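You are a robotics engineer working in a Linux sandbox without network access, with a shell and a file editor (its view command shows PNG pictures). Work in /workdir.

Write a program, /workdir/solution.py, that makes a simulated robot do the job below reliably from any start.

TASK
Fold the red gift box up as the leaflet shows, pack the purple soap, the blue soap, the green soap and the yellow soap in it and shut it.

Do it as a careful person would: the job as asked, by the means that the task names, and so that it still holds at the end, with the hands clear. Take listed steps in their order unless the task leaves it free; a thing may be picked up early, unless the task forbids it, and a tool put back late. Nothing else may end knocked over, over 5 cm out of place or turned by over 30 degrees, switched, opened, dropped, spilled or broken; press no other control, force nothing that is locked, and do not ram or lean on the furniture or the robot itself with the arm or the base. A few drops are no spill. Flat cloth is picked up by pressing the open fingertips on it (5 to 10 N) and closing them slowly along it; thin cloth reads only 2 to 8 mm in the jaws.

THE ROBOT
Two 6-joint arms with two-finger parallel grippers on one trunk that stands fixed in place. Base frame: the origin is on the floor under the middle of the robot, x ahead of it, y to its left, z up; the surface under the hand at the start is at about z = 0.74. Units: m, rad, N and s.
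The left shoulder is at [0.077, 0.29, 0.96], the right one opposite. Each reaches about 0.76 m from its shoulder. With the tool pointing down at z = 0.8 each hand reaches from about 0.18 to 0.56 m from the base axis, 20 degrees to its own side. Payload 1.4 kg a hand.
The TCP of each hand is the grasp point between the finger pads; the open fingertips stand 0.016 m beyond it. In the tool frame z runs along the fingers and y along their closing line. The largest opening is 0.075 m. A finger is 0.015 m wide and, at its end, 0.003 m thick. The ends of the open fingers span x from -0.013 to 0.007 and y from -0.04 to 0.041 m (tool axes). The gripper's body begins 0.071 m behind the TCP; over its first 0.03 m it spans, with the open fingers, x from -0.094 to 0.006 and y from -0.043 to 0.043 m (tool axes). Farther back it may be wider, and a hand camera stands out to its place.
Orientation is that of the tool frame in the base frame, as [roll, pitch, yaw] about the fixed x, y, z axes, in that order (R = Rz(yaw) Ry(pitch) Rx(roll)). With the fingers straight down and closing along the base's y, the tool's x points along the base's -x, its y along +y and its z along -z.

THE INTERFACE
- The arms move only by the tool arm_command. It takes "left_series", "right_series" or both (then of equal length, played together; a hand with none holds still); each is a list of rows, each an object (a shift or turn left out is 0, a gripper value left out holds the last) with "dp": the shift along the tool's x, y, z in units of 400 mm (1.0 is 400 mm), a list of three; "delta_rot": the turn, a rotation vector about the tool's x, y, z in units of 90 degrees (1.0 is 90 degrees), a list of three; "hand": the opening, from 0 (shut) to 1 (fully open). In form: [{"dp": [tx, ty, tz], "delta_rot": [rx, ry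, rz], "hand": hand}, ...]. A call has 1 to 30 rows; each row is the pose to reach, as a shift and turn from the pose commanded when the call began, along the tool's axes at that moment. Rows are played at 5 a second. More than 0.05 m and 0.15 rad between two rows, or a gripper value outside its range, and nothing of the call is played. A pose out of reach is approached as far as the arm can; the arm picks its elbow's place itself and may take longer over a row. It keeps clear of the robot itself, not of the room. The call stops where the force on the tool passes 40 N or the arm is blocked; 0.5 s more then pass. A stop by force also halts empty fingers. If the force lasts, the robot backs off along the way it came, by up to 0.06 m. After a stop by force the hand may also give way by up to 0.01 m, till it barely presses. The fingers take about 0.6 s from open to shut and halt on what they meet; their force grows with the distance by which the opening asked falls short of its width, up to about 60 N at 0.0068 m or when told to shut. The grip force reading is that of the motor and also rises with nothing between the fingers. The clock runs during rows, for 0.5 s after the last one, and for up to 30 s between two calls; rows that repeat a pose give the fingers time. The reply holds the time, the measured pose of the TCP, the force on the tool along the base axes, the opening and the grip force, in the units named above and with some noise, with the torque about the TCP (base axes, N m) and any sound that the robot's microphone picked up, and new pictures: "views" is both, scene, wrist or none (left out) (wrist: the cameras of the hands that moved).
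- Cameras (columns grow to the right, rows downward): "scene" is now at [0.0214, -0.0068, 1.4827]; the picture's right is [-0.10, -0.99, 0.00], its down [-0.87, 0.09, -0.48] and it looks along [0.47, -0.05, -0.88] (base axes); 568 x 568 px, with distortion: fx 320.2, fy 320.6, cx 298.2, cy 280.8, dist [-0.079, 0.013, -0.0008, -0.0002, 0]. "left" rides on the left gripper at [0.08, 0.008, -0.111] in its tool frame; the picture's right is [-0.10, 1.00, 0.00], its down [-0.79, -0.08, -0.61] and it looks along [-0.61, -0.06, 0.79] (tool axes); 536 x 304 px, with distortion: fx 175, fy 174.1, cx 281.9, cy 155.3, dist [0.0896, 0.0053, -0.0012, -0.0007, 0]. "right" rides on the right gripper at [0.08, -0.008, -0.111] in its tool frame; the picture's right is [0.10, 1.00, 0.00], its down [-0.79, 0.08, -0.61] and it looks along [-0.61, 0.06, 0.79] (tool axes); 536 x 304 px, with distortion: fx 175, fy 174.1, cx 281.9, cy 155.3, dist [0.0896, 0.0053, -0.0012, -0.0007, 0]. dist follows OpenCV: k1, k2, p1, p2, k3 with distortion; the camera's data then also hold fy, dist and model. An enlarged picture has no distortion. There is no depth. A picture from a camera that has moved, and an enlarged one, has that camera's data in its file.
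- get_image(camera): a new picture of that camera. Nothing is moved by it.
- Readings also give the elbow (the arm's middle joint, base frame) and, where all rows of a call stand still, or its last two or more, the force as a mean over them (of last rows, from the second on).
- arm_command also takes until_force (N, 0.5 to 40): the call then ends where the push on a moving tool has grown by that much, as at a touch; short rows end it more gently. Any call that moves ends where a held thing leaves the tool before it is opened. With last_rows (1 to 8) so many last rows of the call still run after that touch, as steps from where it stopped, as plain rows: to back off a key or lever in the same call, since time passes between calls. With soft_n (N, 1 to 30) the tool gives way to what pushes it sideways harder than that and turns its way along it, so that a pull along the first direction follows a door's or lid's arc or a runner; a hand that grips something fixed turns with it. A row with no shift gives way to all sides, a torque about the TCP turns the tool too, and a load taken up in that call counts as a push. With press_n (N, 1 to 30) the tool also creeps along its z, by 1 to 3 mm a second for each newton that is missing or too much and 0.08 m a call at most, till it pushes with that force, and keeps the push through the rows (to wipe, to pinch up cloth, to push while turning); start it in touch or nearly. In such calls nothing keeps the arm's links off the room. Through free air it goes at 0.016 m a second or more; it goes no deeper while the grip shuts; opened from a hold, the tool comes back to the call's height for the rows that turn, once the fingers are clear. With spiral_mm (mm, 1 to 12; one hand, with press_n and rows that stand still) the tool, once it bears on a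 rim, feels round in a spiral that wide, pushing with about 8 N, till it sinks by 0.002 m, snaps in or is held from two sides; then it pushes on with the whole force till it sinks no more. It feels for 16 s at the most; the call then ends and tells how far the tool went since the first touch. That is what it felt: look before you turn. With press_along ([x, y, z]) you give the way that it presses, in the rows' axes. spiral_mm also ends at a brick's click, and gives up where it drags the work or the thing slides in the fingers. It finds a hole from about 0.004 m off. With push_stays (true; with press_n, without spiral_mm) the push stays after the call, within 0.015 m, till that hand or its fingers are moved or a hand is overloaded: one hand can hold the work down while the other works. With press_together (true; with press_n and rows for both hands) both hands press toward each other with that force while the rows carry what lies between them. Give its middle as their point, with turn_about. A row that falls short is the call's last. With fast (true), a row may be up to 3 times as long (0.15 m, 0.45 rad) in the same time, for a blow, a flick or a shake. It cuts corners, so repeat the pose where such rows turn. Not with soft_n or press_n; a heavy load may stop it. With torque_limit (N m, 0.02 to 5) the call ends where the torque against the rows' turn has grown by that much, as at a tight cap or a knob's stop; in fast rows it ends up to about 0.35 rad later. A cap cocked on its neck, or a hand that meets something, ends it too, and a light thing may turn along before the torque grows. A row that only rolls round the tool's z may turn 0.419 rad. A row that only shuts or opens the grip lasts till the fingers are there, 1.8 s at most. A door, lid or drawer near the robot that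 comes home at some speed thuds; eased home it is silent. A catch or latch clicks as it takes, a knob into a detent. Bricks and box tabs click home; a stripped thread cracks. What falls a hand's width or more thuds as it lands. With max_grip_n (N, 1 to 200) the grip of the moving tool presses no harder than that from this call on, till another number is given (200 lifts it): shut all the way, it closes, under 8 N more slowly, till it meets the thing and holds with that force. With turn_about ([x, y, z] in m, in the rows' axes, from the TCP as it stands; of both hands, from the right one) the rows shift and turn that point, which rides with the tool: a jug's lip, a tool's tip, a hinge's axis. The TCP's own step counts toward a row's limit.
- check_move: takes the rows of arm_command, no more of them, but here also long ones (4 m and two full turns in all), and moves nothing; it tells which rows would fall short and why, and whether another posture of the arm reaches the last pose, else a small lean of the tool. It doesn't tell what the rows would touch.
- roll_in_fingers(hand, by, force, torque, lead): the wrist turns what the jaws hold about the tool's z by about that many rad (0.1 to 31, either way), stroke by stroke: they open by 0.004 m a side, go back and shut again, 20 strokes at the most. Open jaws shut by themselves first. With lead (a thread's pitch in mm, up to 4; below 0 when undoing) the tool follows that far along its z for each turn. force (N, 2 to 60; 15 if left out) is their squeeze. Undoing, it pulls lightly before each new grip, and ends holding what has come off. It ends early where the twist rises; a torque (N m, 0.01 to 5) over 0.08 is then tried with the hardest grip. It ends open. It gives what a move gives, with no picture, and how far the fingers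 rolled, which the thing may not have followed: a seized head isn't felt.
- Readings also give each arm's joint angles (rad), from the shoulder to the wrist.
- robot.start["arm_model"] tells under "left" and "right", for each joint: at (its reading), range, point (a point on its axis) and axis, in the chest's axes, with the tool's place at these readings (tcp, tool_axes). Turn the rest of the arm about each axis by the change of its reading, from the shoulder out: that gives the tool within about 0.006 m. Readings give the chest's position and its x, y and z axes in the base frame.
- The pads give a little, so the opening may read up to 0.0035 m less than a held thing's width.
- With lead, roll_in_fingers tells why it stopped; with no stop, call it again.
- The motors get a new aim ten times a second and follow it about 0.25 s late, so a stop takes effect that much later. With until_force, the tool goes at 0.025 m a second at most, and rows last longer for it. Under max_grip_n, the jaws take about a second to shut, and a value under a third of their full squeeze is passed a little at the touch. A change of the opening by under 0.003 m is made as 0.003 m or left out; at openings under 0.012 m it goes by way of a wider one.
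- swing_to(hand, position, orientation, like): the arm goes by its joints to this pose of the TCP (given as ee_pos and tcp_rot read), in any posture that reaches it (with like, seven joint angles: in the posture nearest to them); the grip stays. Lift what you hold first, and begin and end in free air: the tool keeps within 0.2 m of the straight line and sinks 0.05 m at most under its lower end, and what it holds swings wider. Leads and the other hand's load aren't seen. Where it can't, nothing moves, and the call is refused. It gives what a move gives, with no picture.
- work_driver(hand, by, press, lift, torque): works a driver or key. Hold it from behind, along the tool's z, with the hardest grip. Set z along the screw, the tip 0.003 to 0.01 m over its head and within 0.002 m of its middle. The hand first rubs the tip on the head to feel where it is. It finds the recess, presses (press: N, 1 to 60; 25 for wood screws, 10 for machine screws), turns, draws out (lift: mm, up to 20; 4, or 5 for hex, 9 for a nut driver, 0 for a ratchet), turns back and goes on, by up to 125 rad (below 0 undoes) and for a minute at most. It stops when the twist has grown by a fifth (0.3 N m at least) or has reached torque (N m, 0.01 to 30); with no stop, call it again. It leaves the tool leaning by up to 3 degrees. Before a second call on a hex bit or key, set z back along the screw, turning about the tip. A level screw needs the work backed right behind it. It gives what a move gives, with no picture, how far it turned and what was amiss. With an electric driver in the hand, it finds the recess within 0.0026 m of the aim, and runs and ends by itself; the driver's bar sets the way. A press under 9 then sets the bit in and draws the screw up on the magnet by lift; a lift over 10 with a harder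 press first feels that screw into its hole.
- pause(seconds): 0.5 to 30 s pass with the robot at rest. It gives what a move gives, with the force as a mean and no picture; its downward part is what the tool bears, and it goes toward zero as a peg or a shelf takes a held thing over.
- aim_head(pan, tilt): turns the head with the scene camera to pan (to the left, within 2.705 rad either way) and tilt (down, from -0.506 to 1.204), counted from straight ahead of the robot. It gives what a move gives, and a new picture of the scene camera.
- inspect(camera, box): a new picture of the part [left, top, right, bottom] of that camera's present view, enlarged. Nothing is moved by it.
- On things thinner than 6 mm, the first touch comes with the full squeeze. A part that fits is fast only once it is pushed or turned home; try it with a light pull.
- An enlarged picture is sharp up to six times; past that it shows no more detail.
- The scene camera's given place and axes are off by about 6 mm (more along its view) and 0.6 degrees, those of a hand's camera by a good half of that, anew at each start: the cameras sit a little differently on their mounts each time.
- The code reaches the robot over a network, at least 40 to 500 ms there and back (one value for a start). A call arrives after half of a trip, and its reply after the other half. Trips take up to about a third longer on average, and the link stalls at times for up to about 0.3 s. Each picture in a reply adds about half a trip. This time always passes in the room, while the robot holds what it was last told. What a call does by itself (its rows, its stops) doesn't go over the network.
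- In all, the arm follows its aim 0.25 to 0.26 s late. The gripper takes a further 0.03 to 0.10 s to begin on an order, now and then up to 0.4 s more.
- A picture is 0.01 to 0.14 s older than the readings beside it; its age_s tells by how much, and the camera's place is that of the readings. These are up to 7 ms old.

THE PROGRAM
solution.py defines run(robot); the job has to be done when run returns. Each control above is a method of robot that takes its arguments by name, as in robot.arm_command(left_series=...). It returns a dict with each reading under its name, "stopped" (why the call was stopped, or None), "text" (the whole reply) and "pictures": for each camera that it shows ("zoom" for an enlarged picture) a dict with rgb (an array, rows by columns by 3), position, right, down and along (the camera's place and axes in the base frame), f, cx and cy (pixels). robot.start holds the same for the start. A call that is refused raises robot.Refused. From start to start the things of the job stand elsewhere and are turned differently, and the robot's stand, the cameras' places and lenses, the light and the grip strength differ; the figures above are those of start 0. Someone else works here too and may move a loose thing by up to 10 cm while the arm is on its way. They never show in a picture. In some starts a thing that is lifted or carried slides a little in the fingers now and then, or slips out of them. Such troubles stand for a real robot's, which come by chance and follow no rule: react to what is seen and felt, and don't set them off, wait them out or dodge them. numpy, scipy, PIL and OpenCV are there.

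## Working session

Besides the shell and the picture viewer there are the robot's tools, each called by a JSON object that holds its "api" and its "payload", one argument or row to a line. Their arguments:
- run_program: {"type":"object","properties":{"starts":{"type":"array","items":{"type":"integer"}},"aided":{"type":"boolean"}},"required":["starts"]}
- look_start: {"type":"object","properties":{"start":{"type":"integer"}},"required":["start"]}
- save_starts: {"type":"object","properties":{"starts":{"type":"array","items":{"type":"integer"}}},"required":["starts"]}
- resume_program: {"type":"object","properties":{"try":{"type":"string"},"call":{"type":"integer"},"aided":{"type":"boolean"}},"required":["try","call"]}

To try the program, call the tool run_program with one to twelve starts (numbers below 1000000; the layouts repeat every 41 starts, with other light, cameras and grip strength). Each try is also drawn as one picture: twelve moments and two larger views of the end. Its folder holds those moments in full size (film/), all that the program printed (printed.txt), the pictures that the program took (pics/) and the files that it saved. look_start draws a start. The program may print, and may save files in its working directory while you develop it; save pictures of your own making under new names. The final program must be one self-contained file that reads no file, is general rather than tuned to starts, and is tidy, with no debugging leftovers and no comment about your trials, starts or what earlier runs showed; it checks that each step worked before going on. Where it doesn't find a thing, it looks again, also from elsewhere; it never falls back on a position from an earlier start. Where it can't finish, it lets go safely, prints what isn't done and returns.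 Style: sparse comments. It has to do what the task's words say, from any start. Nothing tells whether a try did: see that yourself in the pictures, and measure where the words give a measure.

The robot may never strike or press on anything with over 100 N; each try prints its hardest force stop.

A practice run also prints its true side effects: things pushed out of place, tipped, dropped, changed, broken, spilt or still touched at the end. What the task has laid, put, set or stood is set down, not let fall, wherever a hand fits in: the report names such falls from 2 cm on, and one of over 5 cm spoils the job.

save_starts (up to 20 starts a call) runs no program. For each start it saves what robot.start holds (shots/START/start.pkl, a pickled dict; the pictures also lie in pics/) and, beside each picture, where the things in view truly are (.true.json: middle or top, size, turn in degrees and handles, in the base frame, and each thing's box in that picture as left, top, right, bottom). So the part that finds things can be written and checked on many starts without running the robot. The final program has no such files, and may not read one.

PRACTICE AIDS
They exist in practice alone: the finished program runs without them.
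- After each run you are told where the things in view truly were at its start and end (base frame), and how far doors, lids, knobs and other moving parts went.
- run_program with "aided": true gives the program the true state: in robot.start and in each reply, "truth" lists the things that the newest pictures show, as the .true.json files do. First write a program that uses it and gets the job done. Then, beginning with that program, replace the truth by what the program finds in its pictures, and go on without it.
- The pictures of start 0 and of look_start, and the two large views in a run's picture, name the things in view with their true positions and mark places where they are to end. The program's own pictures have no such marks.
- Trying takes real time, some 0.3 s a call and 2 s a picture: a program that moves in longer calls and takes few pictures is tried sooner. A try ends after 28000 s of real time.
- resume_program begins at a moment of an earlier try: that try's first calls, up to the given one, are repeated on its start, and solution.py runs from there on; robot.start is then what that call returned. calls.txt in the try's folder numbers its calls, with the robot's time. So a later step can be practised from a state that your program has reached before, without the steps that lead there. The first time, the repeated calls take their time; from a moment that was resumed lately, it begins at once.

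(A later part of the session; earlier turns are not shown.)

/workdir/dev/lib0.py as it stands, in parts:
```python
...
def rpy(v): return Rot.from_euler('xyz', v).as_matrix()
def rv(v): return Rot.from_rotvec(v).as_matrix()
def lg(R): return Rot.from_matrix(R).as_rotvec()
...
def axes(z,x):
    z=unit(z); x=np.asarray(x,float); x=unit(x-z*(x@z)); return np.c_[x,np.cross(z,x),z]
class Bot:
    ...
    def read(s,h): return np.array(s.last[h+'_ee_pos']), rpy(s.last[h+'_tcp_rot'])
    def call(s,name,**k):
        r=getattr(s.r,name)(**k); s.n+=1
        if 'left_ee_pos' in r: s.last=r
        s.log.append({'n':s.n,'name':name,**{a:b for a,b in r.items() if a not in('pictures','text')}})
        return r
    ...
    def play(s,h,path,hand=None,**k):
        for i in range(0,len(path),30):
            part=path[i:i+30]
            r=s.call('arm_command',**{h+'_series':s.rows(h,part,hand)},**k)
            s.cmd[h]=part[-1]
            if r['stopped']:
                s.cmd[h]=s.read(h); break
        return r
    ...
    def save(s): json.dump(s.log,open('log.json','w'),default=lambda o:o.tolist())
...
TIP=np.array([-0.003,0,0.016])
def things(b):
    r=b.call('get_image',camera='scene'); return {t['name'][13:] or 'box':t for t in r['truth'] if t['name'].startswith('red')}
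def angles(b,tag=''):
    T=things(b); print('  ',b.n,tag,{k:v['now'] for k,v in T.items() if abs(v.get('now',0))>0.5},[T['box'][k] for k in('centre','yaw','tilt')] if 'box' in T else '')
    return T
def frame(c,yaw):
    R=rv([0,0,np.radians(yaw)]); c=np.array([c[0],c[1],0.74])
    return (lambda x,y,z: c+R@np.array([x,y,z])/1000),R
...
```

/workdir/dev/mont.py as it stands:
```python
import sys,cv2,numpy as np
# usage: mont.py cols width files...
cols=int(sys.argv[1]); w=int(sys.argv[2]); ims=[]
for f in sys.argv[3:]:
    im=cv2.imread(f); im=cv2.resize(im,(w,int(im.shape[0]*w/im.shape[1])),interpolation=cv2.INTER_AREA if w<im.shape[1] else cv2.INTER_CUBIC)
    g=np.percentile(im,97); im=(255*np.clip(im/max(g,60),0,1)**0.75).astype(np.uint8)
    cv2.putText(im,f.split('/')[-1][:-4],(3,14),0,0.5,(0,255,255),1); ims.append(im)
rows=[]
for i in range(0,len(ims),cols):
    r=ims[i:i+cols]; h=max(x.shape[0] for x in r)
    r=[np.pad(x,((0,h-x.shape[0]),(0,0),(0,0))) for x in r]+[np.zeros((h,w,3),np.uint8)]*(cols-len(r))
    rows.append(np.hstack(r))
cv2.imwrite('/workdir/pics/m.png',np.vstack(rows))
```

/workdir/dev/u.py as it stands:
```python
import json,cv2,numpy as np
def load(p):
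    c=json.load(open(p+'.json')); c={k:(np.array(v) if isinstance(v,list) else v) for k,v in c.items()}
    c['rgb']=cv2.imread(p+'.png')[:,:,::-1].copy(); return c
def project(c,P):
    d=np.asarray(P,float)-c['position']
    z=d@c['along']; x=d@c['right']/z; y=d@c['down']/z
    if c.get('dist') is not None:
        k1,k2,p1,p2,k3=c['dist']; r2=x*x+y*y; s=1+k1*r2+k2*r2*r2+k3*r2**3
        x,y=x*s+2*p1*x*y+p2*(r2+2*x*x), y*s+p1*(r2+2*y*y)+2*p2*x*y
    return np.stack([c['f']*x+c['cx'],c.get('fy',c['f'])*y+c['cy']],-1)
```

```bash
cd /workdir
cat > dev/kin.py <<'EOF'
LO=np.array([-2.583,-1.536,0.035,-1.536,0.035,-2.059]); HI=np.array([3.019,2.059,3.054,1.536,3.107,2.059])
SIDE={'left':1.0,'right':-1.0}
UP=np.array([0.,0.,1.])
def ik(h,p,R):
    """Joint angles, the margin to the nearest limit (rad) and the joints' places."""
    s=SIDE[h]; W=p+R@[-0.0438,0,-0.1664]; d=W-[0.06,0.3*s,0.96]
    a=np.arctan2(d[1],d[0]); r=np.array([np.cos(a),np.sin(a),0]); t=np.array([-r[1],r[0],0]); z=R[:,2]
    pitch=np.arctan2(z@r,z[2])%(2*np.pi); u=r*np.sin(pitch)+UP*np.cos(pitch)
    q5=np.pi/2+s*np.arcsin(np.clip(z@t,-1,1)); x0=np.cross(t,u)
    q6=-s*np.arctan2(np.cross(x0,R[:,0])@z,x0@R[:,0])
    e=d-0.074*u-0.02*r; L=np.linalg.norm(e); c=(L*L-0.264**2-0.2522**2)/(2*0.264*0.2522)
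    bend=np.arccos(np.clip(c,-1,1))
    q2=np.arctan2(e@r,e[2])-np.arctan2(0.2522*np.sin(bend),0.264+0.2522*np.cos(bend)); q3=bend+0.2402
    q=np.array([-s*a,q2,q3,pitch-q2-q3,q5,q6])
    m=min((q-LO).min(),(HI-q).min(),(0.5162-L)*10)
    S=np.array([0.06,0.3*s,0.96])+0.02*r
    return q,m,[S,S+0.264*(r*np.sin(q2)+UP*np.cos(q2)),W-0.074*u,W]
def fk(h,q):
    s=SIDE[h]; a=-s*q[0]; r=np.array([np.cos(a),np.sin(a),0]); t=np.array([-r[1],r[0],0])
    v=lambda b:r*np.sin(b)+UP*np.cos(b)
    u=v(q[1]+q[2]+q[3]); W=np.array([0.06,0.3*s,0.96])+0.02*r+0.264*v(q[1])+0.2522*v(q[1]+q[2]-0.2402)+0.074*u
    z=u*np.sin(q[4])-s*t*np.cos(q[4]); x=rv(-s*q[5]*z)@np.cross(t,u); R=np.c_[x,np.cross(z,x),z]
    return W-R@[-0.0438,0,-0.1664],R
EOF
cat > dev/vis0.py <<'EOF'
import cv2
from scipy.ndimage import map_coordinates
from scipy.optimize import least_squares
HALF=[(0,-186),(32,-186),(34,-189),(66,-189),(68,-186),(85.5,-186),(88.5,-141.4),(88.5,-134.6),(91.5,-134.6),(94.5,-134.6),(94.5,-141.7),(129,-141.7),(138,-123),(138,-83.2),(139.7,-83.2),(139.7,83.2),(138,83.2),(138,119),(128,137.3),(94.5,137.3),(87,137.3),(87,141),(96,146),(106,153),(116,166),(127,184),(127,276),(87,290),(87,297.7),(82,297.7),(71,336.5),(0,336.5)]
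OUT=np.array(HALF+[(-x,y) for x,y in HALF[-2:0:-1]],float)/1000
def project(c,P):
    d=np.asarray(P,float)-c['position']
    z=np.maximum(d@c['along'],1e-3); x=d@c['right']/z; y=d@c['down']/z
    if c.get('dist') is not None:
        k1,k2,p1,p2,k3=c['dist']; r2=np.minimum(x*x+y*y,4); s=1+k1*r2+k2*r2*r2+k3*r2**3
        x,y=x*s+2*p1*x*y+p2*(r2+2*x*x), y*s+p1*(r2+2*y*y)+2*p2*x*y
    return np.stack([c['f']*x+c['cx'],c.get('fy',c['f'])*y+c['cy']],-1)
def ray(c,uv):
    uv=np.asarray(uv,float); K=np.array([[c['f'],0,c['cx']],[0,c.get('fy',c['f']),c['cy']],[0,0,1]])
    xy=cv2.undistortPoints(uv.reshape(-1,1,2),K,None if c.get('dist') is None else np.array(c['dist'],float)).reshape(uv.shape)
    return xy[...,:1]*c['right']+xy[...,1:]*c['down']+c['along']
def moved(c,x,about):
    Q=rv(x[3:6]); return {**c,'position':about+Q@(c['position']-about)+x[:3],**{k:Q@c[k] for k in('right','down','along')}}
def outline(step=0.004):
    P=[];N=[]
    polys=[OUT]+[np.array([(a,-81.8),(a,-77.2),(b,-77.2),(b,-81.8)])/1000 for a,b in((32,68),(-68,-32))]
    for poly in polys[:1]:
        for a,b in zip(poly,np.roll(poly,-1,0)):
            L=np.linalg.norm(b-a)
            if L<0.009: continue
            n=int(L/step)
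            for t in (np.arange(n)+0.5)/n: P.append(np.r_[a+(b-a)*t,0]); N.append([(b-a)[1]/L,-(b-a)[0]/L,0])
    return np.array(P),np.array(N)
def fitcam(c,c0,RB,about,ranges=(25,15,8,4,3),x=None):
    im=cv2.GaussianBlur(c['rgb'].astype(np.float32),(0,0),0.7); red=np.log((im[...,0]+8)/(im[...,1]+8)); H,W=red.shape
    P,N=outline(); P=c0+P@RB.T; N=N@RB.T
    P[:,2]+=np.where(((c['position']-P)*N).sum(1)>0,0.0,0.003)
    x=np.zeros(6) if x is None else x; T=np.cross(UP,N)
    for rg in ranges:
        k=moved(c,x,about); uv=project(k,P); tt=project(k,P+0.001*T)-uv; n=np.c_[tt[:,1],-tt[:,0]]; n/=np.linalg.norm(n,axis=1)[:,None]+1e-9
        n*=np.sign(((project(k,P+0.001*N)-uv)*n).sum(1))[:,None]
        s=np.arange(-rg-3,rg+3.1,0.5); Q=uv[:,None]+s[None,:,None]*n[:,None]
        v=map_coordinates(red,[Q[...,1],Q[...,0]],order=1,mode='nearest'); g=map_coordinates(im[...,1],[Q[...,1],Q[...,0]],order=1,mode='nearest')
        d=(v[:,:-4]-v[:,4:])[:,4:-4]; j=np.argmax(d*np.exp(-0.5*(s[6:-6]/rg)**2),1); i=np.arange(len(P))
        gi,go=g[i,j+1],g[i,j+11]
        w=np.array([np.clip((g[a,j[a]+1:j[a]+12]-gi[a])/max(go[a]-gi[a],1),-0.3,1.3).mean() for a in i])
        e=uv+(s[j+6]+(0.5-w)*5.5)[:,None]*n
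        ok=(d[i,j]>0.2)&(e[:,0]>3)&(e[:,0]<W-4)&(e[:,1]>3)&(e[:,1]<H-4)&((P-k['position'])@k['along']>0.03)&(go>gi*1.3)
        f=lambda x:np.r_[((project(moved(c,x,about),P[ok])-e[ok])*n[ok]).sum(1),x[:3]/0.01,x[3:]/0.08]
        r=least_squares(f,x,loss='cauchy',f_scale=max(rg/6,0.5),x_scale=[0.001]*3+[0.005]*3); x=r.x
    res=r.fun[:-6]
    return x,(np.abs(res)<1).sum(),np.median(np.abs(res)),e[ok],P
EOF
cd dev; cat lib0.py kin.py vis0.py > L.py; cat > t1.py <<'EOF'
from L import *
from u import load
import glob
log=json.load(open('../runs/006_start19/log.json'))
for r in log[:26:5]:
    p=np.array(r['right_ee_pos']);R=rpy(r['right_tcp_rot']); q=np.delete(r['right_joint angles'],2); print(ik('right',p,R)[0]-q,fk('right',q)[0]-p)
r=log[-1]; p=np.array(r['left_ee_pos']);R=rpy(r['left_tcp_rot']); q=np.delete(r['left_joint angles'],2); print(ik('left',p,R)[0]-q,fk('left',q)[0]-p,lg(fk('left',q)[1]@R.T))
B,RB=frame([0.3805,-0.195],173.7)
ims=[]
for f in sorted(glob.glob('../runs/006_start19/pics/*_right.png')):
    c=load(f[:-4]); Rc=np.c_[c['right'],c['down'],c['along']]; Rt=Rc@np.linalg.inv(np.array([[0.10,1,0],[-0.79,0.08,-0.61],[-0.61,0.06,0.79]]).T)
    tipp=c['position']+Rt@(TIP-[0.08,-0.008,-0.111])
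    x,n,m,e,P=fitcam(c,B(0,0,0),RB,tipp); print(f[-13:],np.round(x[:3]*1000,1),np.round(np.degrees(x[3:]),1),n,len(e),round(m,2),'tool',np.round(Rt.T@x[:3]*1000,1),np.round(np.degrees(Rt.T@x[3:]),1))
    im=cv2.resize(c['rgb'][:,:,::-1],None,fx=1.5,fy=1.5)
    for u in project(moved(c,x,tipp),P): cv2.circle(im,tuple(np.clip(np.round((u+.5)*1.5-.5),-9999,9999).astype(int)),1,(0,255,0),-1)
    ims.append(im)
cv2.imwrite('../pics/m.png',np.vstack([np.hstack([ims[0],ims[1]]),np.hstack([ims[-2],ims[-3]])]))
EOF
python3 t1.py
```

```text
[ 0.0002 -0.0011  0.0014 -0.0004 -0.0016 -0.0004] [ 0.0004 -0.0002 -0.0001]
[ 0.0001 -0.0002 -0.0003 -0.0006 -0.0021  0.0005] [-0.0002 -0.0005 -0.0001]
[-0.0012 -0.0013  0.0014 -0.0006 -0.0002  0.0013] [ 0.      0.0003 -0.0002]
[ 0.0003 -0.0001  0.0023 -0.0001  0.0012 -0.0001] [0.0007 0.0003 0.0004]
[-0.0002 -0.0019  0.0017 -0.0021 -0.0005  0.0014] [-0.0001 -0.0001 -0.0002]
[ 0.0004 -0.0005 -0.0011  0.0006  0.0011 -0.    ] [-0.0003 -0.     -0.0003]Traceback (most recent call last):
  File "/workdir/dev/t1.py", line 7, in <module>
    r=log[-1]; p=np.array(r['left_ee_pos']);R=rpy(r['left_tcp_rot']); q=np.delete(r['left_joint angles'],2); print(ik('left',p,R)[0]-q,fk('left',q)[0]-p,lg(fk('left',q)[1]@R.T))
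                          ~^^^^^^^^^^^^^^^
KeyError: 'left_ee_pos'
```

View /workdir/pics/m.png

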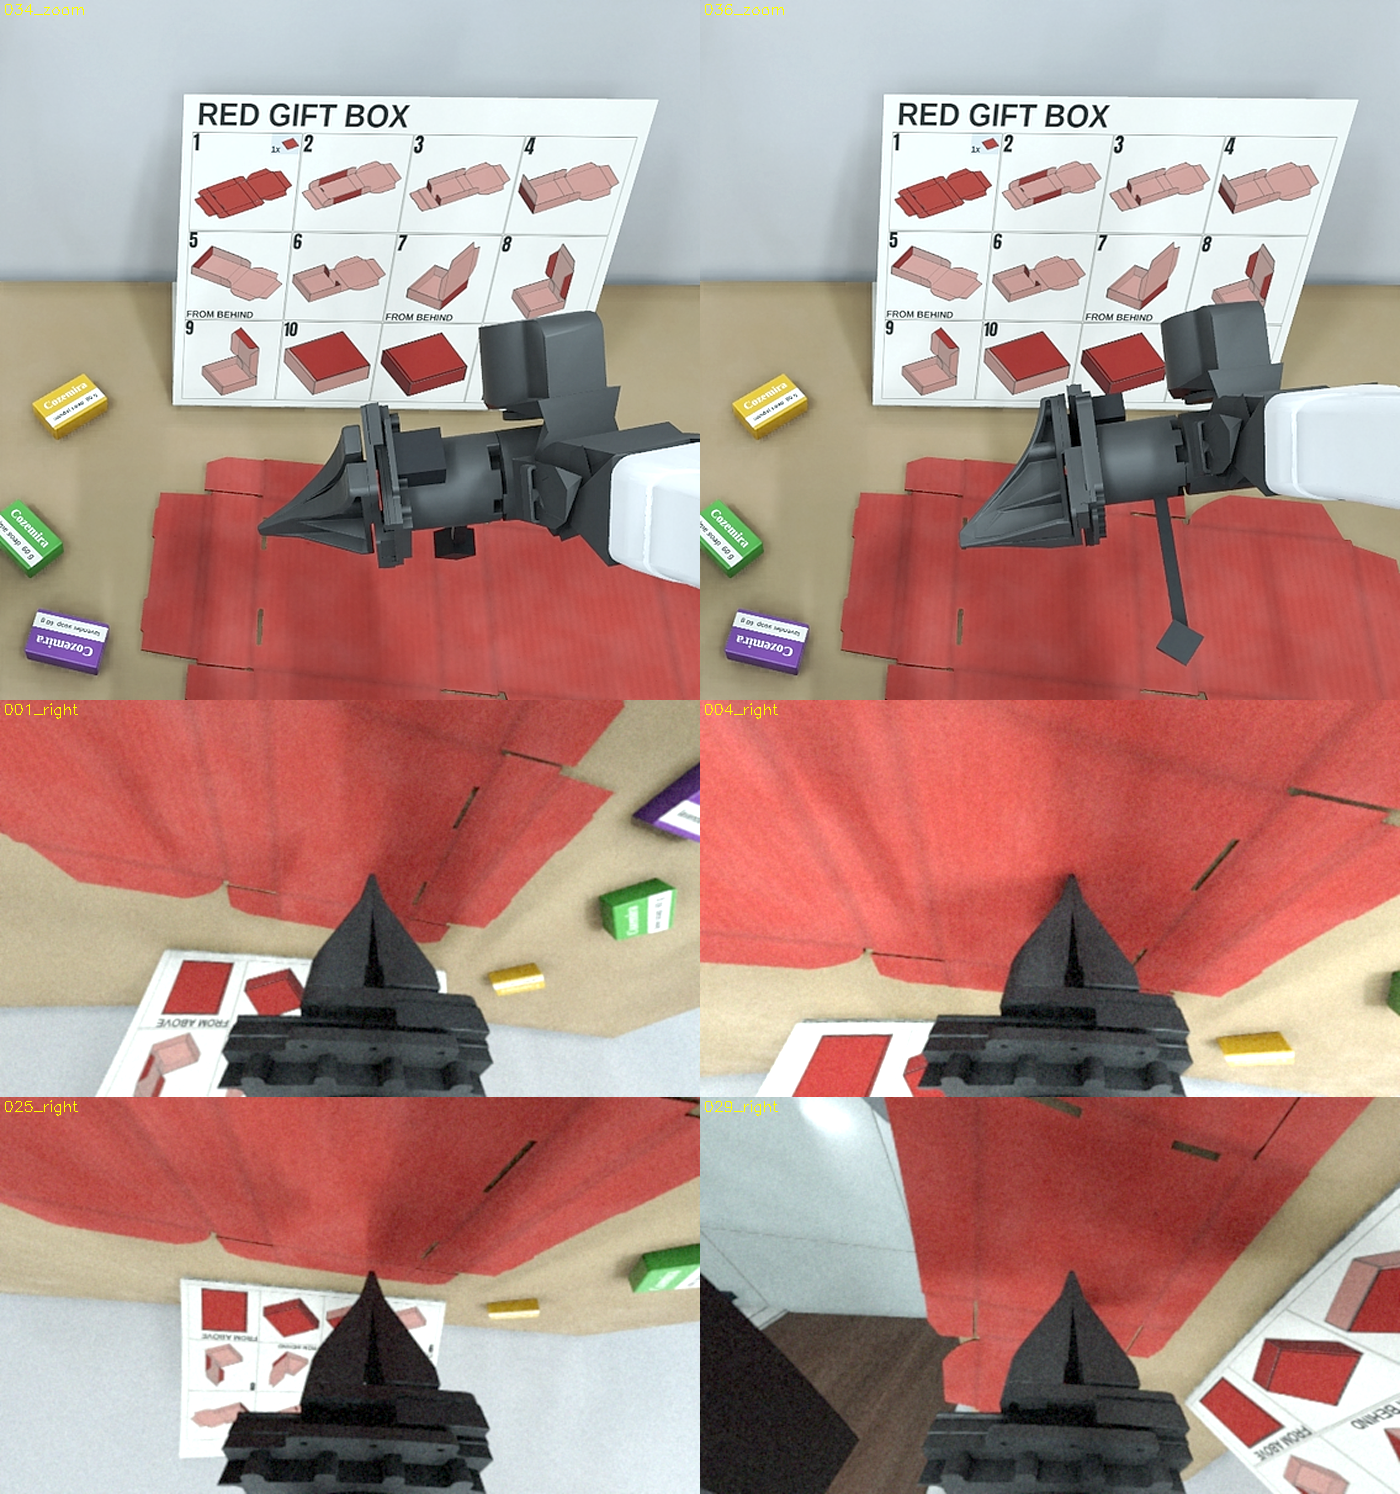

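```bash
cd /workdir/dev; sed -i 's/^r=log\[-1\]/r=log[-2]/' t1.py; python3 t1.py | tail -20
```

```text
[-0.0002 -0.0019  0.0017 -0.0021 -0.0005  0.0014] [-0.0001 -0.0001 -0.0002]
[ 0.0004 -0.0005 -0.0011  0.0006  0.0011 -0.    ] [-0.0003 -0.     -0.0003]
[ 0.0002  0.0009  0.0005  0.0008  0.0022 -0.0003] [ 0.0002 -0.0004  0.0001] [-0.0026 -0.0016  0.0006]
000_right.png [-1.   5.  -1.9] [ 1.3 -4.9  2.7] 250 258 0.16 tool [1.  5.  1.9] [-1.3 -4.9 -2.7]
001_right.png [ 3.3  1.4 -1.7] [ 0.4 -4.7  2.4] 160 171 0.17 tool [-3.3  1.4  1.6] [-0.4 -4.7 -2.4]
003_right.png [ 3.3  1.2 -0.7] [ 0.4 -4.6  2.4] 142 153 0.14 tool [-3.3  1.2  0.7] [-0.4 -4.6 -2.4]
004_right.png [ 4.   8.2 -2.6] [-0.5 -5.2  1. ] 105 110 0.13 tool [-4.   8.1  2.6] [ 0.5 -5.2 -1. ]
015_right.png [ 3.9  6.3 -2. ] [-0.5 -5.1  1.7] 121 130 0.14 tool [-3.8  6.3  2. ] [ 0.5 -5.  -1.8]
017_right.png [ 3.2  7.  -2.1] [-0.8 -5.1  1.6] 122 127 0.14 tool [-3.2  7.   2.1] [ 0.8 -5.1 -1.7]
018_right.png [ 3.   6.3 -2.4] [-0.7 -5.   1.6] 121 128 0.16 tool [-3.   6.3  2.4] [ 0.7 -5.  -1.6]
019_right.png [ 3.9  5.  -2.4] [-0.6 -5.   1.5] 121 128 0.16 tool [-3.9  4.9  2.4] [ 0.6 -4.9 -1.5]
020_right.png [ 2.4  4.1 -1.5] [ 0.8 -4.5  2.5] 126 138 0.13 tool [-2.4  4.1  1.5] [-0.8 -4.4 -2.6]
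021_right.png [ 3.2  2.7 -0.9] [ 0.9 -4.5  2.3] 125 139 0.14 tool [-3.2  2.7  0.9] [-0.8 -4.5 -2.4]
022_right.png [ 2.7  4.2 -1.3] [ 0.8 -4.4  2.5] 125 138 0.16 tool [-2.7  4.2  1.3] [-0.8 -4.4 -2.5]
024_right.png [ 2.4  3.9 -1.3] [ 0.8 -4.6  2.5] 128 140 0.13 tool [-2.4  3.9  1.3] [-0.8 -4.5 -2.5]
025_right.png [1.7 6.1 8.6] [-0.5 -4.6  1.4] 164 169 0.12 tool [-5.7  6.1 -6.5] [-0.3 -4.5 -1.5]
026_right.png [ 0.1  3.8 -4. ] [-1.3 -6.6  1.3] 127 134 0.18 tool [-0.   1.2  5.3] [ 1.3 -5.  -4.5]
027_right.png [ 2.8  5.  -4.6] [ 1.5 -3.4  2.4] 145 145 0.14 tool [-2.8  6.6  1.5] [-1.5 -4.1 -0.3]
029_right.png [-1.5  3.5  2.5] [ 0.  -4.1  2.8] 123 127 0.14 tool [ 3.4 -1.5 -2.5] [-4.1  0.  -2.8]
030_right.png [-1.6  1.   3.4] [ 0.2 -4.   2.3] 143 145 0.13 tool [ 0.5 -1.8 -3.4] [-3.7  1.3 -2.3]
```

```bash
cd /workdir
cat > dev/lib1.py <<'EOF'
class Rig(Bot):
    def __init__(s,robot):
        super().__init__(robot); s.E={h:(np.zeros(3),np.eye(3)) for h in SIDE}
    def true(s,h):
        p,R=s.read(h); return p+R@TIP+s.E[h][0],s.E[h][1]@R
    def order(s,h,p,R):
        Rc=s.E[h][1].T@R; return np.asarray(p)-s.E[h][0]-Rc@TIP,Rc
    def aim(s,h):
        p,R=s.cmd[h]; return p+R@TIP+s.E[h][0],s.E[h][1]@R
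    def to(s,h,p,R=None,**k):
        R=s.aim(h)[1] if R is None else R; pc,Rc=s.order(h,p,R); m=ik(h,pc,Rc)[1]
        if m<0.03: print('LOW MARGIN',h,p,round(m,2),ik(h,pc,Rc)[0])
        return s.go(h,pc,Rc,**k)
    def via(s,h,ps,R=None,**k):
        R=s.aim(h)[1] if R is None else R
        return s.play(h,[s.order(h,*(p if isinstance(p,tuple) else (p,R))) for p in ps],**k)
    def calib(s,h,c0,RB):
        c=s.call('get_image',camera=h)['pictures'][h]; p,R=s.read(h)
        x,n,m,e,P=fitcam(c,c0,RB,p+R@TIP); s.E[h]=(x[:3],rv(x[3:])); print('  calib',h,np.round(x[:3]*1000,1),np.round(np.degrees(x[3:]),1),n,round(m,2))
    def sh(s,h,tag=''):
        p,R=s.true(h); print(s.n,tag,h[0],np.round(s.RB.T@(p-s.c0)*1000,1),'err',np.round(s.RB.T@(p-s.aim(h)[0])*1000,1),'F',np.round(s.RB.T@s.last[h+'_force'],0),'o',s.last[h+'_opening'],(s.last['stopped'] or '')[:90], s.last.get('sound',''))
    def locate(s):
        T=things(s); c=np.array(T['box']['centre']); a=T['box']['yaw']
        B,RB=frame(c,a); s.c0=B(0,0,0); s.RB=RB; return B,RB
EOF
cat > dev/e3.py <<'EOF'
def run(robot):
    b=Rig(robot); B,RB=b.locate(); X,Y=RB[:,0],RB[:,1]
    RL=axes(-UP+0.45*Y-0.2*X,-Y*0.7+X*0.7)
    RR=axes([0,0,-1],X)
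    b.to('right',B(-160,20,100),RR,hand=0); b.calib('right',b.c0,RB)
    b.to('left',B(30,-50,100),RL,hand=0); b.calib('left',b.c0,RB)
    b.to('left',B(30,-50,20),RL); b.to('left',B(30,-50,-4),step=0.01,hold=2); b.sh('left')
    h='right'
    b.to(h,B(-158,20,20),RR); b.sh(h)
    b.to(h,B(-158,20,-5),step=0.01,hold=1); b.sh(h)
    z=(b.true(h)[0][2]-0.74)*1000+0.5
    b.to(h,B(-158,20,z),hold=1,views='wrist'); b.sh(h)
    for x in (-150,-146,-143):
        b.to(h,B(x,20,z),step=0.004,hold=1,views='wrist'); b.sh(h,x)
    for a in (5,10,20,30,45,60,75,90,105):
        t=np.radians(a); r=48
        b.to(h,B(-143+r*(1-np.cos(t)),20,z+r*np.sin(t)*(1 if a<40 else 0.7)),step=0.004,views='wrist'); b.sh(h,a); angles(b)
    b.to(h,B(-170,20,40),step=0.01); angles(b,'let go')
    b.call('pause',seconds=5); angles(b,'5s')
    b.save()
EOF
cat > mk.sh <<'EOF'
cd /workdir/dev; cat lib0.py kin.py vis0.py lib1.py $1.py > ../solution.py
EOF
sh mk.sh e3
```

```text
(no output)
```

{"api": "run_program", "payload": {
  "starts": [4],
  "aided": true
}}

```text
start 4: the program ran to its end; ended at 47 s after 35 calls; force stops 0; side effects: gift box is still touched; picture: runs/008_start4/film.png
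truly, at the start (base frame, m): red gift box middle [0.257, -0.073, 0.741], turned 144.0 degrees; soap middle [0.489, 0.233, 0.75], turned 8.0 degrees; red gift box inside top [0.256, -0.074, 0.743], turned 144.0 degrees; soap middle [0.685, 0.133, 0.75], turned 94.0 degrees; soap middle [0.411, 0.116, 0.75], turned 142.0 degrees; soap middle [0.547, 0.054, 0.75], turned 4.0 degrees; red gift box back wall middle [0.193, -0.163, 0.741], turned to -0.0 degrees (shut 90.0, open 0.0); red gift box left side middle [0.351, -0.14, 0.741], turned to 0.0 degrees (shut 90.0, open 0.0); red gift box right front ear middle [0.23, 0.086, 0.741], turned to -0.0 degrees (shut 90.0, open 0.0); red gift box right side middle [0.164, -0.005, 0.741], turned to 0.0 degrees (shut 90.0, open 0.0); red gift box front wall middle [0.322, 0.017, 0.741], turned to -0.0 degrees (shut 90.0, open 0.0); red gift box inner wall middle [0.354, 0.061, 0.741], turned to 0.0 degrees (shut 90.0, open 0.0); red gift box wall top middle [0.338, 0.039, 0.741], turned to -0.0 degrees (shut 90.0, open 0.0); red gift box left back ear middle [0.286, -0.23, 0.741], turned to 0.0 degrees (shut 90.0, open 0.0); red gift box left front ear middle [0.417, -0.049, 0.741], turned to -0.0 degrees (shut 90.0, open 0.0); red gift box lid middle [0.131, -0.248, 0.741], turned to 0.0 degrees (shut 90.0, open 0.0)
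truly, at the end (base frame, m): red gift box middle [0.257, -0.074, 0.741], turned 144.0 degrees; red gift box inside top [0.256, -0.076, 0.743], turned 144.0 degrees; soap middle [0.685, 0.133, 0.75], turned 94.0 degrees; soap middle [0.547, 0.054, 0.75], turned 4.0 degrees; red gift box front wall middle [0.322, 0.016, 0.742], turned to 0.0 degrees (shut 90.0, open 0.0); red gift box left side middle [0.351, -0.142, 0.741], turned to 0.0 degrees (shut 90.0, open 0.0); red gift box wall top middle [0.338, 0.038, 0.742], turned to -0.0 degrees (shut 90.0, open 0.0); red gift box right front ear middle [0.229, 0.084, 0.742], turned to 0.0 degrees (shut 90.0, open 0.0); red gift box right side middle [0.163, -0.007, 0.742], turned to 0.1 degrees (shut 90.0, open 0.0); red gift box inner wall middle [0.354, 0.06, 0.742], turned to -0.0 degrees (shut 90.0, open 0.0); red gift box left back ear middle [0.287, -0.231, 0.742], turned to 0.0 degrees (shut 90.0, open 0.0); gift box leaflet middle [0.44, -0.336, 0.875], turned -136.0 degrees; red gift box left front ear middle [0.417, -0.051, 0.742], turned to 0.0 degrees (shut 90.0, open 0.0); red gift box back wall middle [0.193, -0.164, 0.741], turned to 0.0 degrees (shut 90.0, open 0.0); red gift box left lid wing middle [0.215, -0.314, 0.742], turned to -0.0 degrees (shut 90.0, open 0.0); red gift box lid middle [0.131, -0.25, 0.742], turned to -0.0 degrees (shut 90.0, open 0.0)
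truly, parts that move: red gift box back wall turns from 90 (shut) to 0 (open) degrees: -0 at the start, -0 to -0 on the way, 0 at the end; red gift box left side turns from 90 (shut) to 0 (open) degrees: 0 at the start, 0 to 0 on the way, 0 at the end; red gift box right front ear turns from 90 (shut) to 0 (open) degrees: -0 at the start, -0 to -0 on the way, 0 at the end; red gift box right side turns from 90 (shut) to 0 (open) degrees: 0 at the start, 0 to 0.1 on the way, 0.1 at the end; red gift box front wall turns from 90 (shut) to 0 (open) degrees: -0 at the start, -0 to -0 on the way, 0 at the end; red gift box inner wall turns from 90 (shut) to 0 (open) degrees: 0 at the start, 0 to 0 on the way, -0 at the end; red gift box wall top turns from 90 (shut) to 0 (open) degrees: -0 at the start, -0 to -0 on the way, -0 at the end; red gift box left back ear turns from 90 (shut) to 0 (open) degrees: 0 at the start, 0 to 0 on the way, 0 at the end
  calib right [-7.8  1.4  5.1] [ 1.1 -2.  -0.2] 122 0.16
  calib left [-10.8  -8.6   5.4] [-3.3 -2.5  1.3] 122 0.14
7  l [ 33.9 -49.3   6.1] err [ 3.9  0.7 10.1] F [ 3. -6. 29.] o 0.0  
8  r [-156.4   20.6   21.2] err [1.6 0.6 1.2] F [ 1. -0.  3.] o 0.0  
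9  r [-155.5   21.8    2.7] err [2.5 1.8 7.7] F [ 2.  2. 19.] o 0.0  
10  r [-156.2   21.4    4.4] err [1.8 1.4 1.2] F [-1. -3.  3.] o 0.0  
11 -150 r [-153.3   20.6    4.1] err [-3.3  0.6  1. ] F [-1.  0.  4.] o 0.0  
12 -146 r [-152.8   20.5    4.3] err [-6.8  0.5  1.1] F [-5.  0.  5.] o 0.0  
13 -143 r [-152.7   20.7    4.2] err [-9.7  0.7  1. ] F [-5.  0.  6.] o 0.0  
14 5 r [-143.9   21.6    6. ] err [-1.1  1.6 -1.3] F [-1.  0.  0.] o 0.0  
   15  {} [[0.257, -0.073, 0.741], 144.0, 0]
16 10 r [-143.6   21.6   10.6] err [-1.3  1.6 -0.9] F [-2. -1. -2.] o 0.0  
   17  {} [[0.257, -0.073, 0.741], 144.0, 0]
18 20 r [-141.2   22.4   18. ] err [-1.1  2.4 -1.6] F [-2. -0. -1.] o 0.0  
   19  {} [[0.257, -0.073, 0.741], 144.0, 0]
20 30 r [-138.6   21.6   25.4] err [-2.   1.6 -1.8] F [-2.  0. -2.] o 0.0  
   21  {} [[0.257, -0.073, 0.741], 144.0, 0]
22 45 r [-130.7   22.6   25.3] err [-1.8  2.6 -1.6] F [-2. -3. -1.] o 0.0  
   23  {} [[0.257, -0.074, 0.741], 144.0, 0]
24 60 r [-121.8   21.2   31.3] err [-2.8  1.2 -1. ] F [-2. -1. -1.] o 0.0  
   25  {} [[0.257, -0.074, 0.741], 144.0, 0]
26 75 r [-109.3   21.5   34.6] err [-1.9  1.5 -1. ] F [0. 2. 0.] o 0.0  
   27  {} [[0.257, -0.074, 0.741], 144.0, 0]
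28 90 r [-96.7  22.1  36.2] err [-1.7  2.1 -0.6] F [-2. -2.  0.] o 0.0  
   29  {} [[0.257, -0.074, 0.741], 144.0, 0]
30 105 r [-84.3  20.7  36. ] err [-1.7  0.7  0.4] F [-1. -2. -2.] o 0.0  
   31  {} [[0.257, -0.074, 0.741], 144.0, 0]
   33 let go {} [[0.257, -0.074, 0.741], 144.0, 0]
   35 5s {} [[0.257, -0.074, 0.741], 144.0, 0]
```

```bash
cd /workdir; cat > dev/e4.py <<'EOF'
def zoomat(b,cam,p,half):
    c=b.call('get_image',camera=cam)['pictures'][cam]; u=project(c,p); H,W=c['rgb'].shape[:2]
    hw=half; hh=half*H/W
    x=np.clip(u[0],hw,W-hw); y=np.clip(u[1],hh,H-hh)
    return b.call('inspect',camera=cam,box=[int(x-hw),int(y-hh),int(x+hw),int(y+hh)])
def run(robot):
    b=Rig(robot); B,RB=b.locate(); X,Y=RB[:,0],RB[:,1]
    b.to('right',[0.3,-0.05,1.1],axes([0,1,-0.1],[-1,0,0]),hand=0.3)
    b.to('left',[0.3,0.35,0.95],hand=0)
    zoomat(b,'scene',b.true('right')[0]-[0,0.03,0],45)
    b.to('right',[0.3,-0.05,1.1],axes([0,1,-0.1],[-0.4,0,-1]))
    zoomat(b,'scene',b.true('right')[0]-[0,0.03,0],45)
    zoomat(b,'right',b.true('right')[0],45)
    b.to('right',[0.3,-0.1,0.95],axes([0,0,-1],[-1,0,0]))
    RL=axes(-UP+0.45*Y-0.2*X,-Y*0.7+X*0.7)
    b.to('left',B(40,-60,100),RL,hand=0); b.calib('left',b.c0,RB)
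    b.to('left',B(40,-60,20),RL); b.to('left',B(40,-60,0),step=0.01,hold=2); b.sh('left')
    h='right'
    for tilt,op in ((0,0),(20,0.6),(35,0.6)):
        t=np.radians(tilt)
        RR=axes(-UP*np.cos(t)+X*np.sin(t),Y if 0 else -Y)
        if ik(h,B(-160,20,20),RR)[1]<ik(h,B(-160,20,20),axes(RR[:,2],Y))[1]: RR=axes(RR[:,2],Y)
        y=RR[:,1]*np.sign(RR[:,1]@X); off=y*op*0.0375
        print('tilt',tilt,ik(h,B(-160,20,20),RR)[:2])
        b.to(h,B(-158,30,70)+off,RR,hand=op); b.calib(h,b.c0,RB)
        b.to(h,B(-155,30,20)+off,RR)
        b.to(h,B(-155,30,-3)+off,step=0.01,hold=1); b.sh(h)
        z=((b.true(h)[0]-off)[2]-0.74)*1000
        b.to(h,B(-155,30,z-0.5)+off,hold=1); b.sh(h)
        for x in (-146,-140,-134):
            b.to(h,B(x,30,z-0.5)+off,step=0.004,hold=1); b.sh(h,x)
        zoomat(b,h,B(-140,30,0),45)
        for dz in (2,4,7,12):
            b.to(h,B(-134,30,z+dz)+off,step=0.002); b.sh(h,dz); angles(b)
        zoomat(b,h,B(-140,30,0),45)
        b.to(h,B(-160,30,z+12)+off,step=0.01)
    b.save()
EOF
sh mk.sh e4
```

```text
(no output)
```

{"api": "run_program", "payload": {
  "starts": [4],
  "aided": true
}}

```text
start 4: the program ran to its end; ended at 86 s after 78 calls; force stops 0; side effects: gift box is still touched; gift leaflet is still touched; picture: runs/009_start4/film.png
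truly, at the start (base frame, m): red gift box middle [0.257, -0.073, 0.741], turned 144.0 degrees; soap middle [0.489, 0.233, 0.75], turned 8.0 degrees; red gift box inside top [0.256, -0.074, 0.743], turned 144.0 degrees; soap middle [0.685, 0.133, 0.75], turned 94.0 degrees; soap middle [0.411, 0.116, 0.75], turned 142.0 degrees; soap middle [0.547, 0.054, 0.75], turned 4.0 degrees; red gift box back wall middle [0.193, -0.163, 0.741], turned to -0.0 degrees (shut 90.0, open 0.0); red gift box left side middle [0.351, -0.14, 0.741], turned to 0.0 degrees (shut 90.0, open 0.0); red gift box right front ear middle [0.23, 0.086, 0.741], turned to -0.0 degrees (shut 90.0, open 0.0); red gift box right side middle [0.164, -0.005, 0.741], turned to 0.0 degrees (shut 90.0, open 0.0); red gift box front wall middle [0.322, 0.017, 0.741], turned to -0.0 degrees (shut 90.0, open 0.0); red gift box inner wall middle [0.354, 0.061, 0.741], turned to 0.0 degrees (shut 90.0, open 0.0); red gift box wall top middle [0.338, 0.039, 0.741], turned to -0.0 degrees (shut 90.0, open 0.0); red gift box left back ear middle [0.286, -0.23, 0.741], turned to 0.0 degrees (shut 90.0, open 0.0); red gift box left front ear middle [0.417, -0.049, 0.741], turned to -0.0 degrees (shut 90.0, open 0.0); red gift box lid middle [0.131, -0.248, 0.741], turned to 0.0 degrees (shut 90.0, open 0.0)
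truly, at the end (base frame, m): red gift box middle [0.257, -0.074, 0.741], turned 144.0 degrees; red gift box inside top [0.256, -0.076, 0.743], turned 144.0 degrees; soap middle [0.685, 0.133, 0.75], turned 94.0 degrees; soap middle [0.547, 0.054, 0.75], turned 4.0 degrees; red gift box front wall middle [0.322, 0.015, 0.742], turned to 0.0 degrees (shut 90.0, open 0.0); red gift box left side middle [0.351, -0.142, 0.742], turned to 0.7 degrees (shut 90.0, open 0.0); red gift box wall top middle [0.338, 0.038, 0.742], turned to -0.0 degrees (shut 90.0, open 0.0); red gift box right front ear middle [0.229, 0.084, 0.742], turned to 0.0 degrees (shut 90.0, open 0.0); red gift box left back ear middle [0.286, -0.231, 0.742], turned to -0.0 degrees (shut 90.0, open 0.0); red gift box inner wall middle [0.354, 0.059, 0.742], turned to -0.0 degrees (shut 90.0, open 0.0); red gift box right side middle [0.163, -0.007, 0.742], turned to 0.0 degrees (shut 90.0, open 0.0); red gift box left front ear middle [0.417, -0.051, 0.742], turned to 0.0 degrees (shut 90.0, open 0.0); red gift box back wall middle [0.192, -0.164, 0.742], turned to 0.0 degrees (shut 90.0, open 0.0); gift box leaflet middle [0.446, -0.338, 0.877], turned -137.0 degrees; red gift box right back ear middle [0.099, -0.096, 0.742], turned to 0.0 degrees (shut 90.0, open 0.0); red gift box left lid wing middle [0.214, -0.314, 0.742], turned to -0.0 degrees (shut 90.0, open 0.0)
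truly, parts that move: red gift box back wall turns from 90 (shut) to 0 (open) degrees: -0 at the start, -0 to -0 on the way, 0 at the end; red gift box left side turns from 90 (shut) to 0 (open) degrees: 0 at the start, 0 to 1.4 on the way, 0.7 at the end; red gift box right front ear turns from 90 (shut) to 0 (open) degrees: -0 at the start, -0 to -0 on the way, 0 at the end; red gift box right side turns from 90 (shut) to 0 (open) degrees: 0 at the start, 0 to 0 on the way, 0 at the end; red gift box front wall turns from 90 (shut) to 0 (open) degrees: -0 at the start, -0 to -0 on the way, 0 at the end; red gift box inner wall turns from 90 (shut) to 0 (open) degrees: 0 at the start, 0 to 0 on the way, -0 at the end; red gift box wall top turns from 90 (shut) to 0 (open) degrees: -0 at the start, -0 to -0 on the way, -0 at the end; red gift box left back ear turns from 90 (shut) to 0 (open) degrees: 0 at the start, 0 to 0 on the way, -0 at the end
 [-137.4   31.     6.6] err [-3.4  1.  -0.6] F [ 0.  1. -1.] o 0.0  
   31  {'left side': 1.4} [[0.257, -0.073, 0.741], 144.0, 0]
32 12 r [-135.9   31.    12. ] err [-1.9  1.  -0.2] F [-1.  0. -1.] o 0.0  
   33  {'left side': 1.4} [[0.257, -0.073, 0.741], 144.0, 0]
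tilt 20 (array([ 0.2981,  0.8369,  1.6021,  0.9179,  1.2938, -0.6745]), np.float64(0.6181408351111006))
  calib right [-3.7 -5.9  2.5] [ 1.6 -1.5 -0.9] 143 0.15
40  r [-134.8   31.4   11.3] err [-0.9  1.4  6.6] F [-2. -1. 14.] o 0.0447  
41  r [-134.9   31.4   12.3] err [-1.   1.4  1.5] F [-1. -0.  4.] o 0.0447  
42 -146 r [-131.8   30.9   11.8] err [-6.9  0.9  1.1] F [-5. -0.  4.] o 0.0452  
43 -140 r [-130.6   30.7   11.4] err [-11.7   0.7   0.6] F [-7. -2.  5.] o 0.0452  
44 -134 r [-128.1   30.6   10.7] err [-15.3   0.6  -0.1] F [-7. -1.  7.] o 0.0452  
47 2 r [-117.9   30.1   13.1] err [-5.   0.1 -0.1] F [-0. -1.  1.] o 0.0449  
   48  {'left side': 0.8} [[0.257, -0.074, 0.741], 144.0, 0]
49 4 r [-116.8   29.9   13.1] err [-3.9 -0.1 -2.1] F [-4. -2. -1.] o 0.0452  
   50  {'left side': 0.9} [[0.257, -0.074, 0.741], 144.0, 0]
51 7 r [-117.3   29.6   15. ] err [-4.4 -0.4 -3.2] F [-1. -1. -1.] o 0.0449  
   52  {'left side': 0.9} [[0.257, -0.074, 0.741], 144.0, 0]
53 12 r [-114.1   31.2   21.6] err [-1.2  1.2 -1.7] F [-0.  1. -1.] o 0.0449  
   54  {'left side': 0.9} [[0.257, -0.074, 0.741], 144.0, 0]
tilt 35 (array([ 0.2262,  1.0245,  1.3448,  1.2032,  1.1234, -0.8158]), np.float64(0.3328228907703834))
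  calib right [-1.6 -4.4  1.5] [ 1.4 -1.6 -1.2] 136 0.14
61  r [-135.5   25.6   19. ] err [ 1.  -4.4  9.1] F [7. 0. 9.] o 0.0449  
62  r [-135.6   26.7   20.8] err [ 1.  -3.3  2.3] F [ 3. -3.  2.] o 0.0449  
63 -146 r [-131.5   27.3   18.1] err [-3.9 -2.7 -0.3] F [-3. -3.  3.] o 0.0447  
64 -140 r [-126.9   28.3   17.8] err [-5.3 -1.7 -0.7] F [-5. -2.  4.] o 0.0449  
65 -134 r [-120.9   28.7   17.5] err [-5.4 -1.3 -1. ] F [-6. -2.  4.] o 0.0449  
68 2 r [-120.1   29.1   18. ] err [-4.5 -0.9 -3. ] F [-2. -0.  1.] o 0.0449  
   69  {'left side': 0.7} [[0.257, -0.074, 0.741], 144.0, 0]
70 4 r [-120.1   29.4   18.5] err [-4.6 -0.6 -4.4] F [-3. -2. -1.] o 0.0449  
   71  {'left side': 0.9} [[0.257, -0.074, 0.741], 144.0, 0]
72 7 r [-116.5   31.3   23.8] err [-0.9  1.3 -2.1] F [-1.  0. -1.] o 0.0449  
   73  {'left side': 0.7} [[0.257, -0.074, 0.741], 144.0, 0]
74 12 r [-116.2   31.1   29.7] err [-0.6  1.1 -1.2] F [-2. -3. -2.] o 0.0449  
   75  {'left side': 0.7} [[0.257, -0.074, 0.741], 144.0, 0]
```

```bash
cd /workdir; d=$(ls -d runs/* | tail -1); cut -c1-120 $d/printed.txt | head -34; python3 dev/mont.py 3 520 $d/pics/*zoom.png
```

```text
  calib left [-11.4  -9.    5. ] [-3.4 -2.7  1.2] 130 0.13
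15  l [ 41.6 -58.3   7.4] err [1.6 1.7 7.4] F [ 5. -4. 21.] o 0.0  
tilt 0 (array([ 0.4204,  0.6688,  1.8645,  0.6083,  1.5708, -0.522 ]), np.float64(0.9276936728557168))
  calib right [-3.9 -2.8  0.2] [ 1.7 -0.4 -0.3] 102 0.12
19  r [-155.3   30.5    0.2] err [-0.3  0.5  3.2] F [ 1.  2. 12.] o 0.0  
20  r [-155.5   30.1    0.9] err [-0.5  0.1  1.2] F [-2. -1.  4.] o 0.0  
21 -146 r [-153.4   29.5    1. ] err [-7.4 -0.5  1.3] F [-4. -2.  2.] o 0.0  
22 -140 r [-151.5   29.6    0.8] err [-11.5  -0.4   1.1] F [-6. -2.  3.] o 0.0  
23 -134 r [-147.7   29.1    1.4] err [-13.7  -0.9   1.7] F [-4. -1.  2.] o 0.0  
26 2 r [-141.8   29.1    1.7] err [-7.8 -0.9 -0.5] F [-2. -1.  0.] o 0.0  
   27  {} [[0.257, -0.073, 0.741], 144.0, 0]
28 4 r [-139.3   30.3    2.7] err [-5.3  0.3 -1.5] F [-1. -0. -1.] o 0.0  
   29  {'left side': 1.1} [[0.257, -0.073, 0.741], 144.0, 0]
30 7 r [-137.4   31.     6.6] err [-3.4  1.  -0.6] F [ 0.  1. -1.] o 0.0  
   31  {'left side': 1.4} [[0.257, -0.073, 0.741], 144.0, 0]
32 12 r [-135.9   31.    12. ] err [-1.9  1.  -0.2] F [-1.  0. -1.] o 0.0  
   33  {'left side': 1.4} [[0.257, -0.073, 0.741], 144.0, 0]
tilt 20 (array([ 0.2981,  0.8369,  1.6021,  0.9179,  1.2938, -0.6745]), np.float64(0.6181408351111006))
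  calib right [-3.7 -5.9  2.5] [ 1.6 -1.5 -0.9] 143 0.15
40  r [-134.8   31.4   11.3] err [-0.9  1.4  6.6] F [-2. -1. 14.] o 0.0447  
41  r [-134.9   31.4   12.3] err [-1.   1.4  1.5] F [-1. -0.  4.] o 0.0447  
42 -146 r [-131.8   30.9   11.8] err [-6.9  0.9  1.1] F [-5. -0.  4.] o 0.0452  
43 -140 r [-130.6   30.7   11.4] err [-11.7   0.7   0.6] F [-7. -2.  5.] o 0.0452  
44 -134 r [-128.1   30.6   10.7] err [-15.3   0.6  -0.1] F [-7. -1.  7.] o 0.0452  
47 2 r [-117.9   30.1   13.1] err [-5.   0.1 -0.1] F [-0. -1.  1.] o 0.0449  
   48  {'left side': 0.8} [[0.257, -0.074, 0.741], 144.0, 0]
49 4 r [-116.8   29.9   13.1] err [-3.9 -0.1 -2.1] F [-4. -2. -1.] o 0.0452  
   50  {'left side': 0.9} [[0.257, -0.074, 0.741], 144.0, 0]
51 7 r [-117.3   29.6   15. ] err [-4.4 -0.4 -3.2] F [-1. -1. -1.] o 0.0449  
   52  {'left side': 0.9} [[0.257, -0.074, 0.741], 144.0, 0]
53 12 r [-114.1   31.2   21.6] err [-1.2  1.2 -1.7] F [-0.  1. -1.] o 0.0449  
   54  {'left side': 0.9} [[0.257, -0.074, 0.741], 144.0, 0]
tilt 35 (array([ 0.2262,  1.0245,  1.3448,  1.2032,  1.1234, -0.8158]), np.float64(0.3328228907703834))
  calib right [-1.6 -4.4  1.5] [ 1.4 -1.6 -1.2] 136 0.14
```

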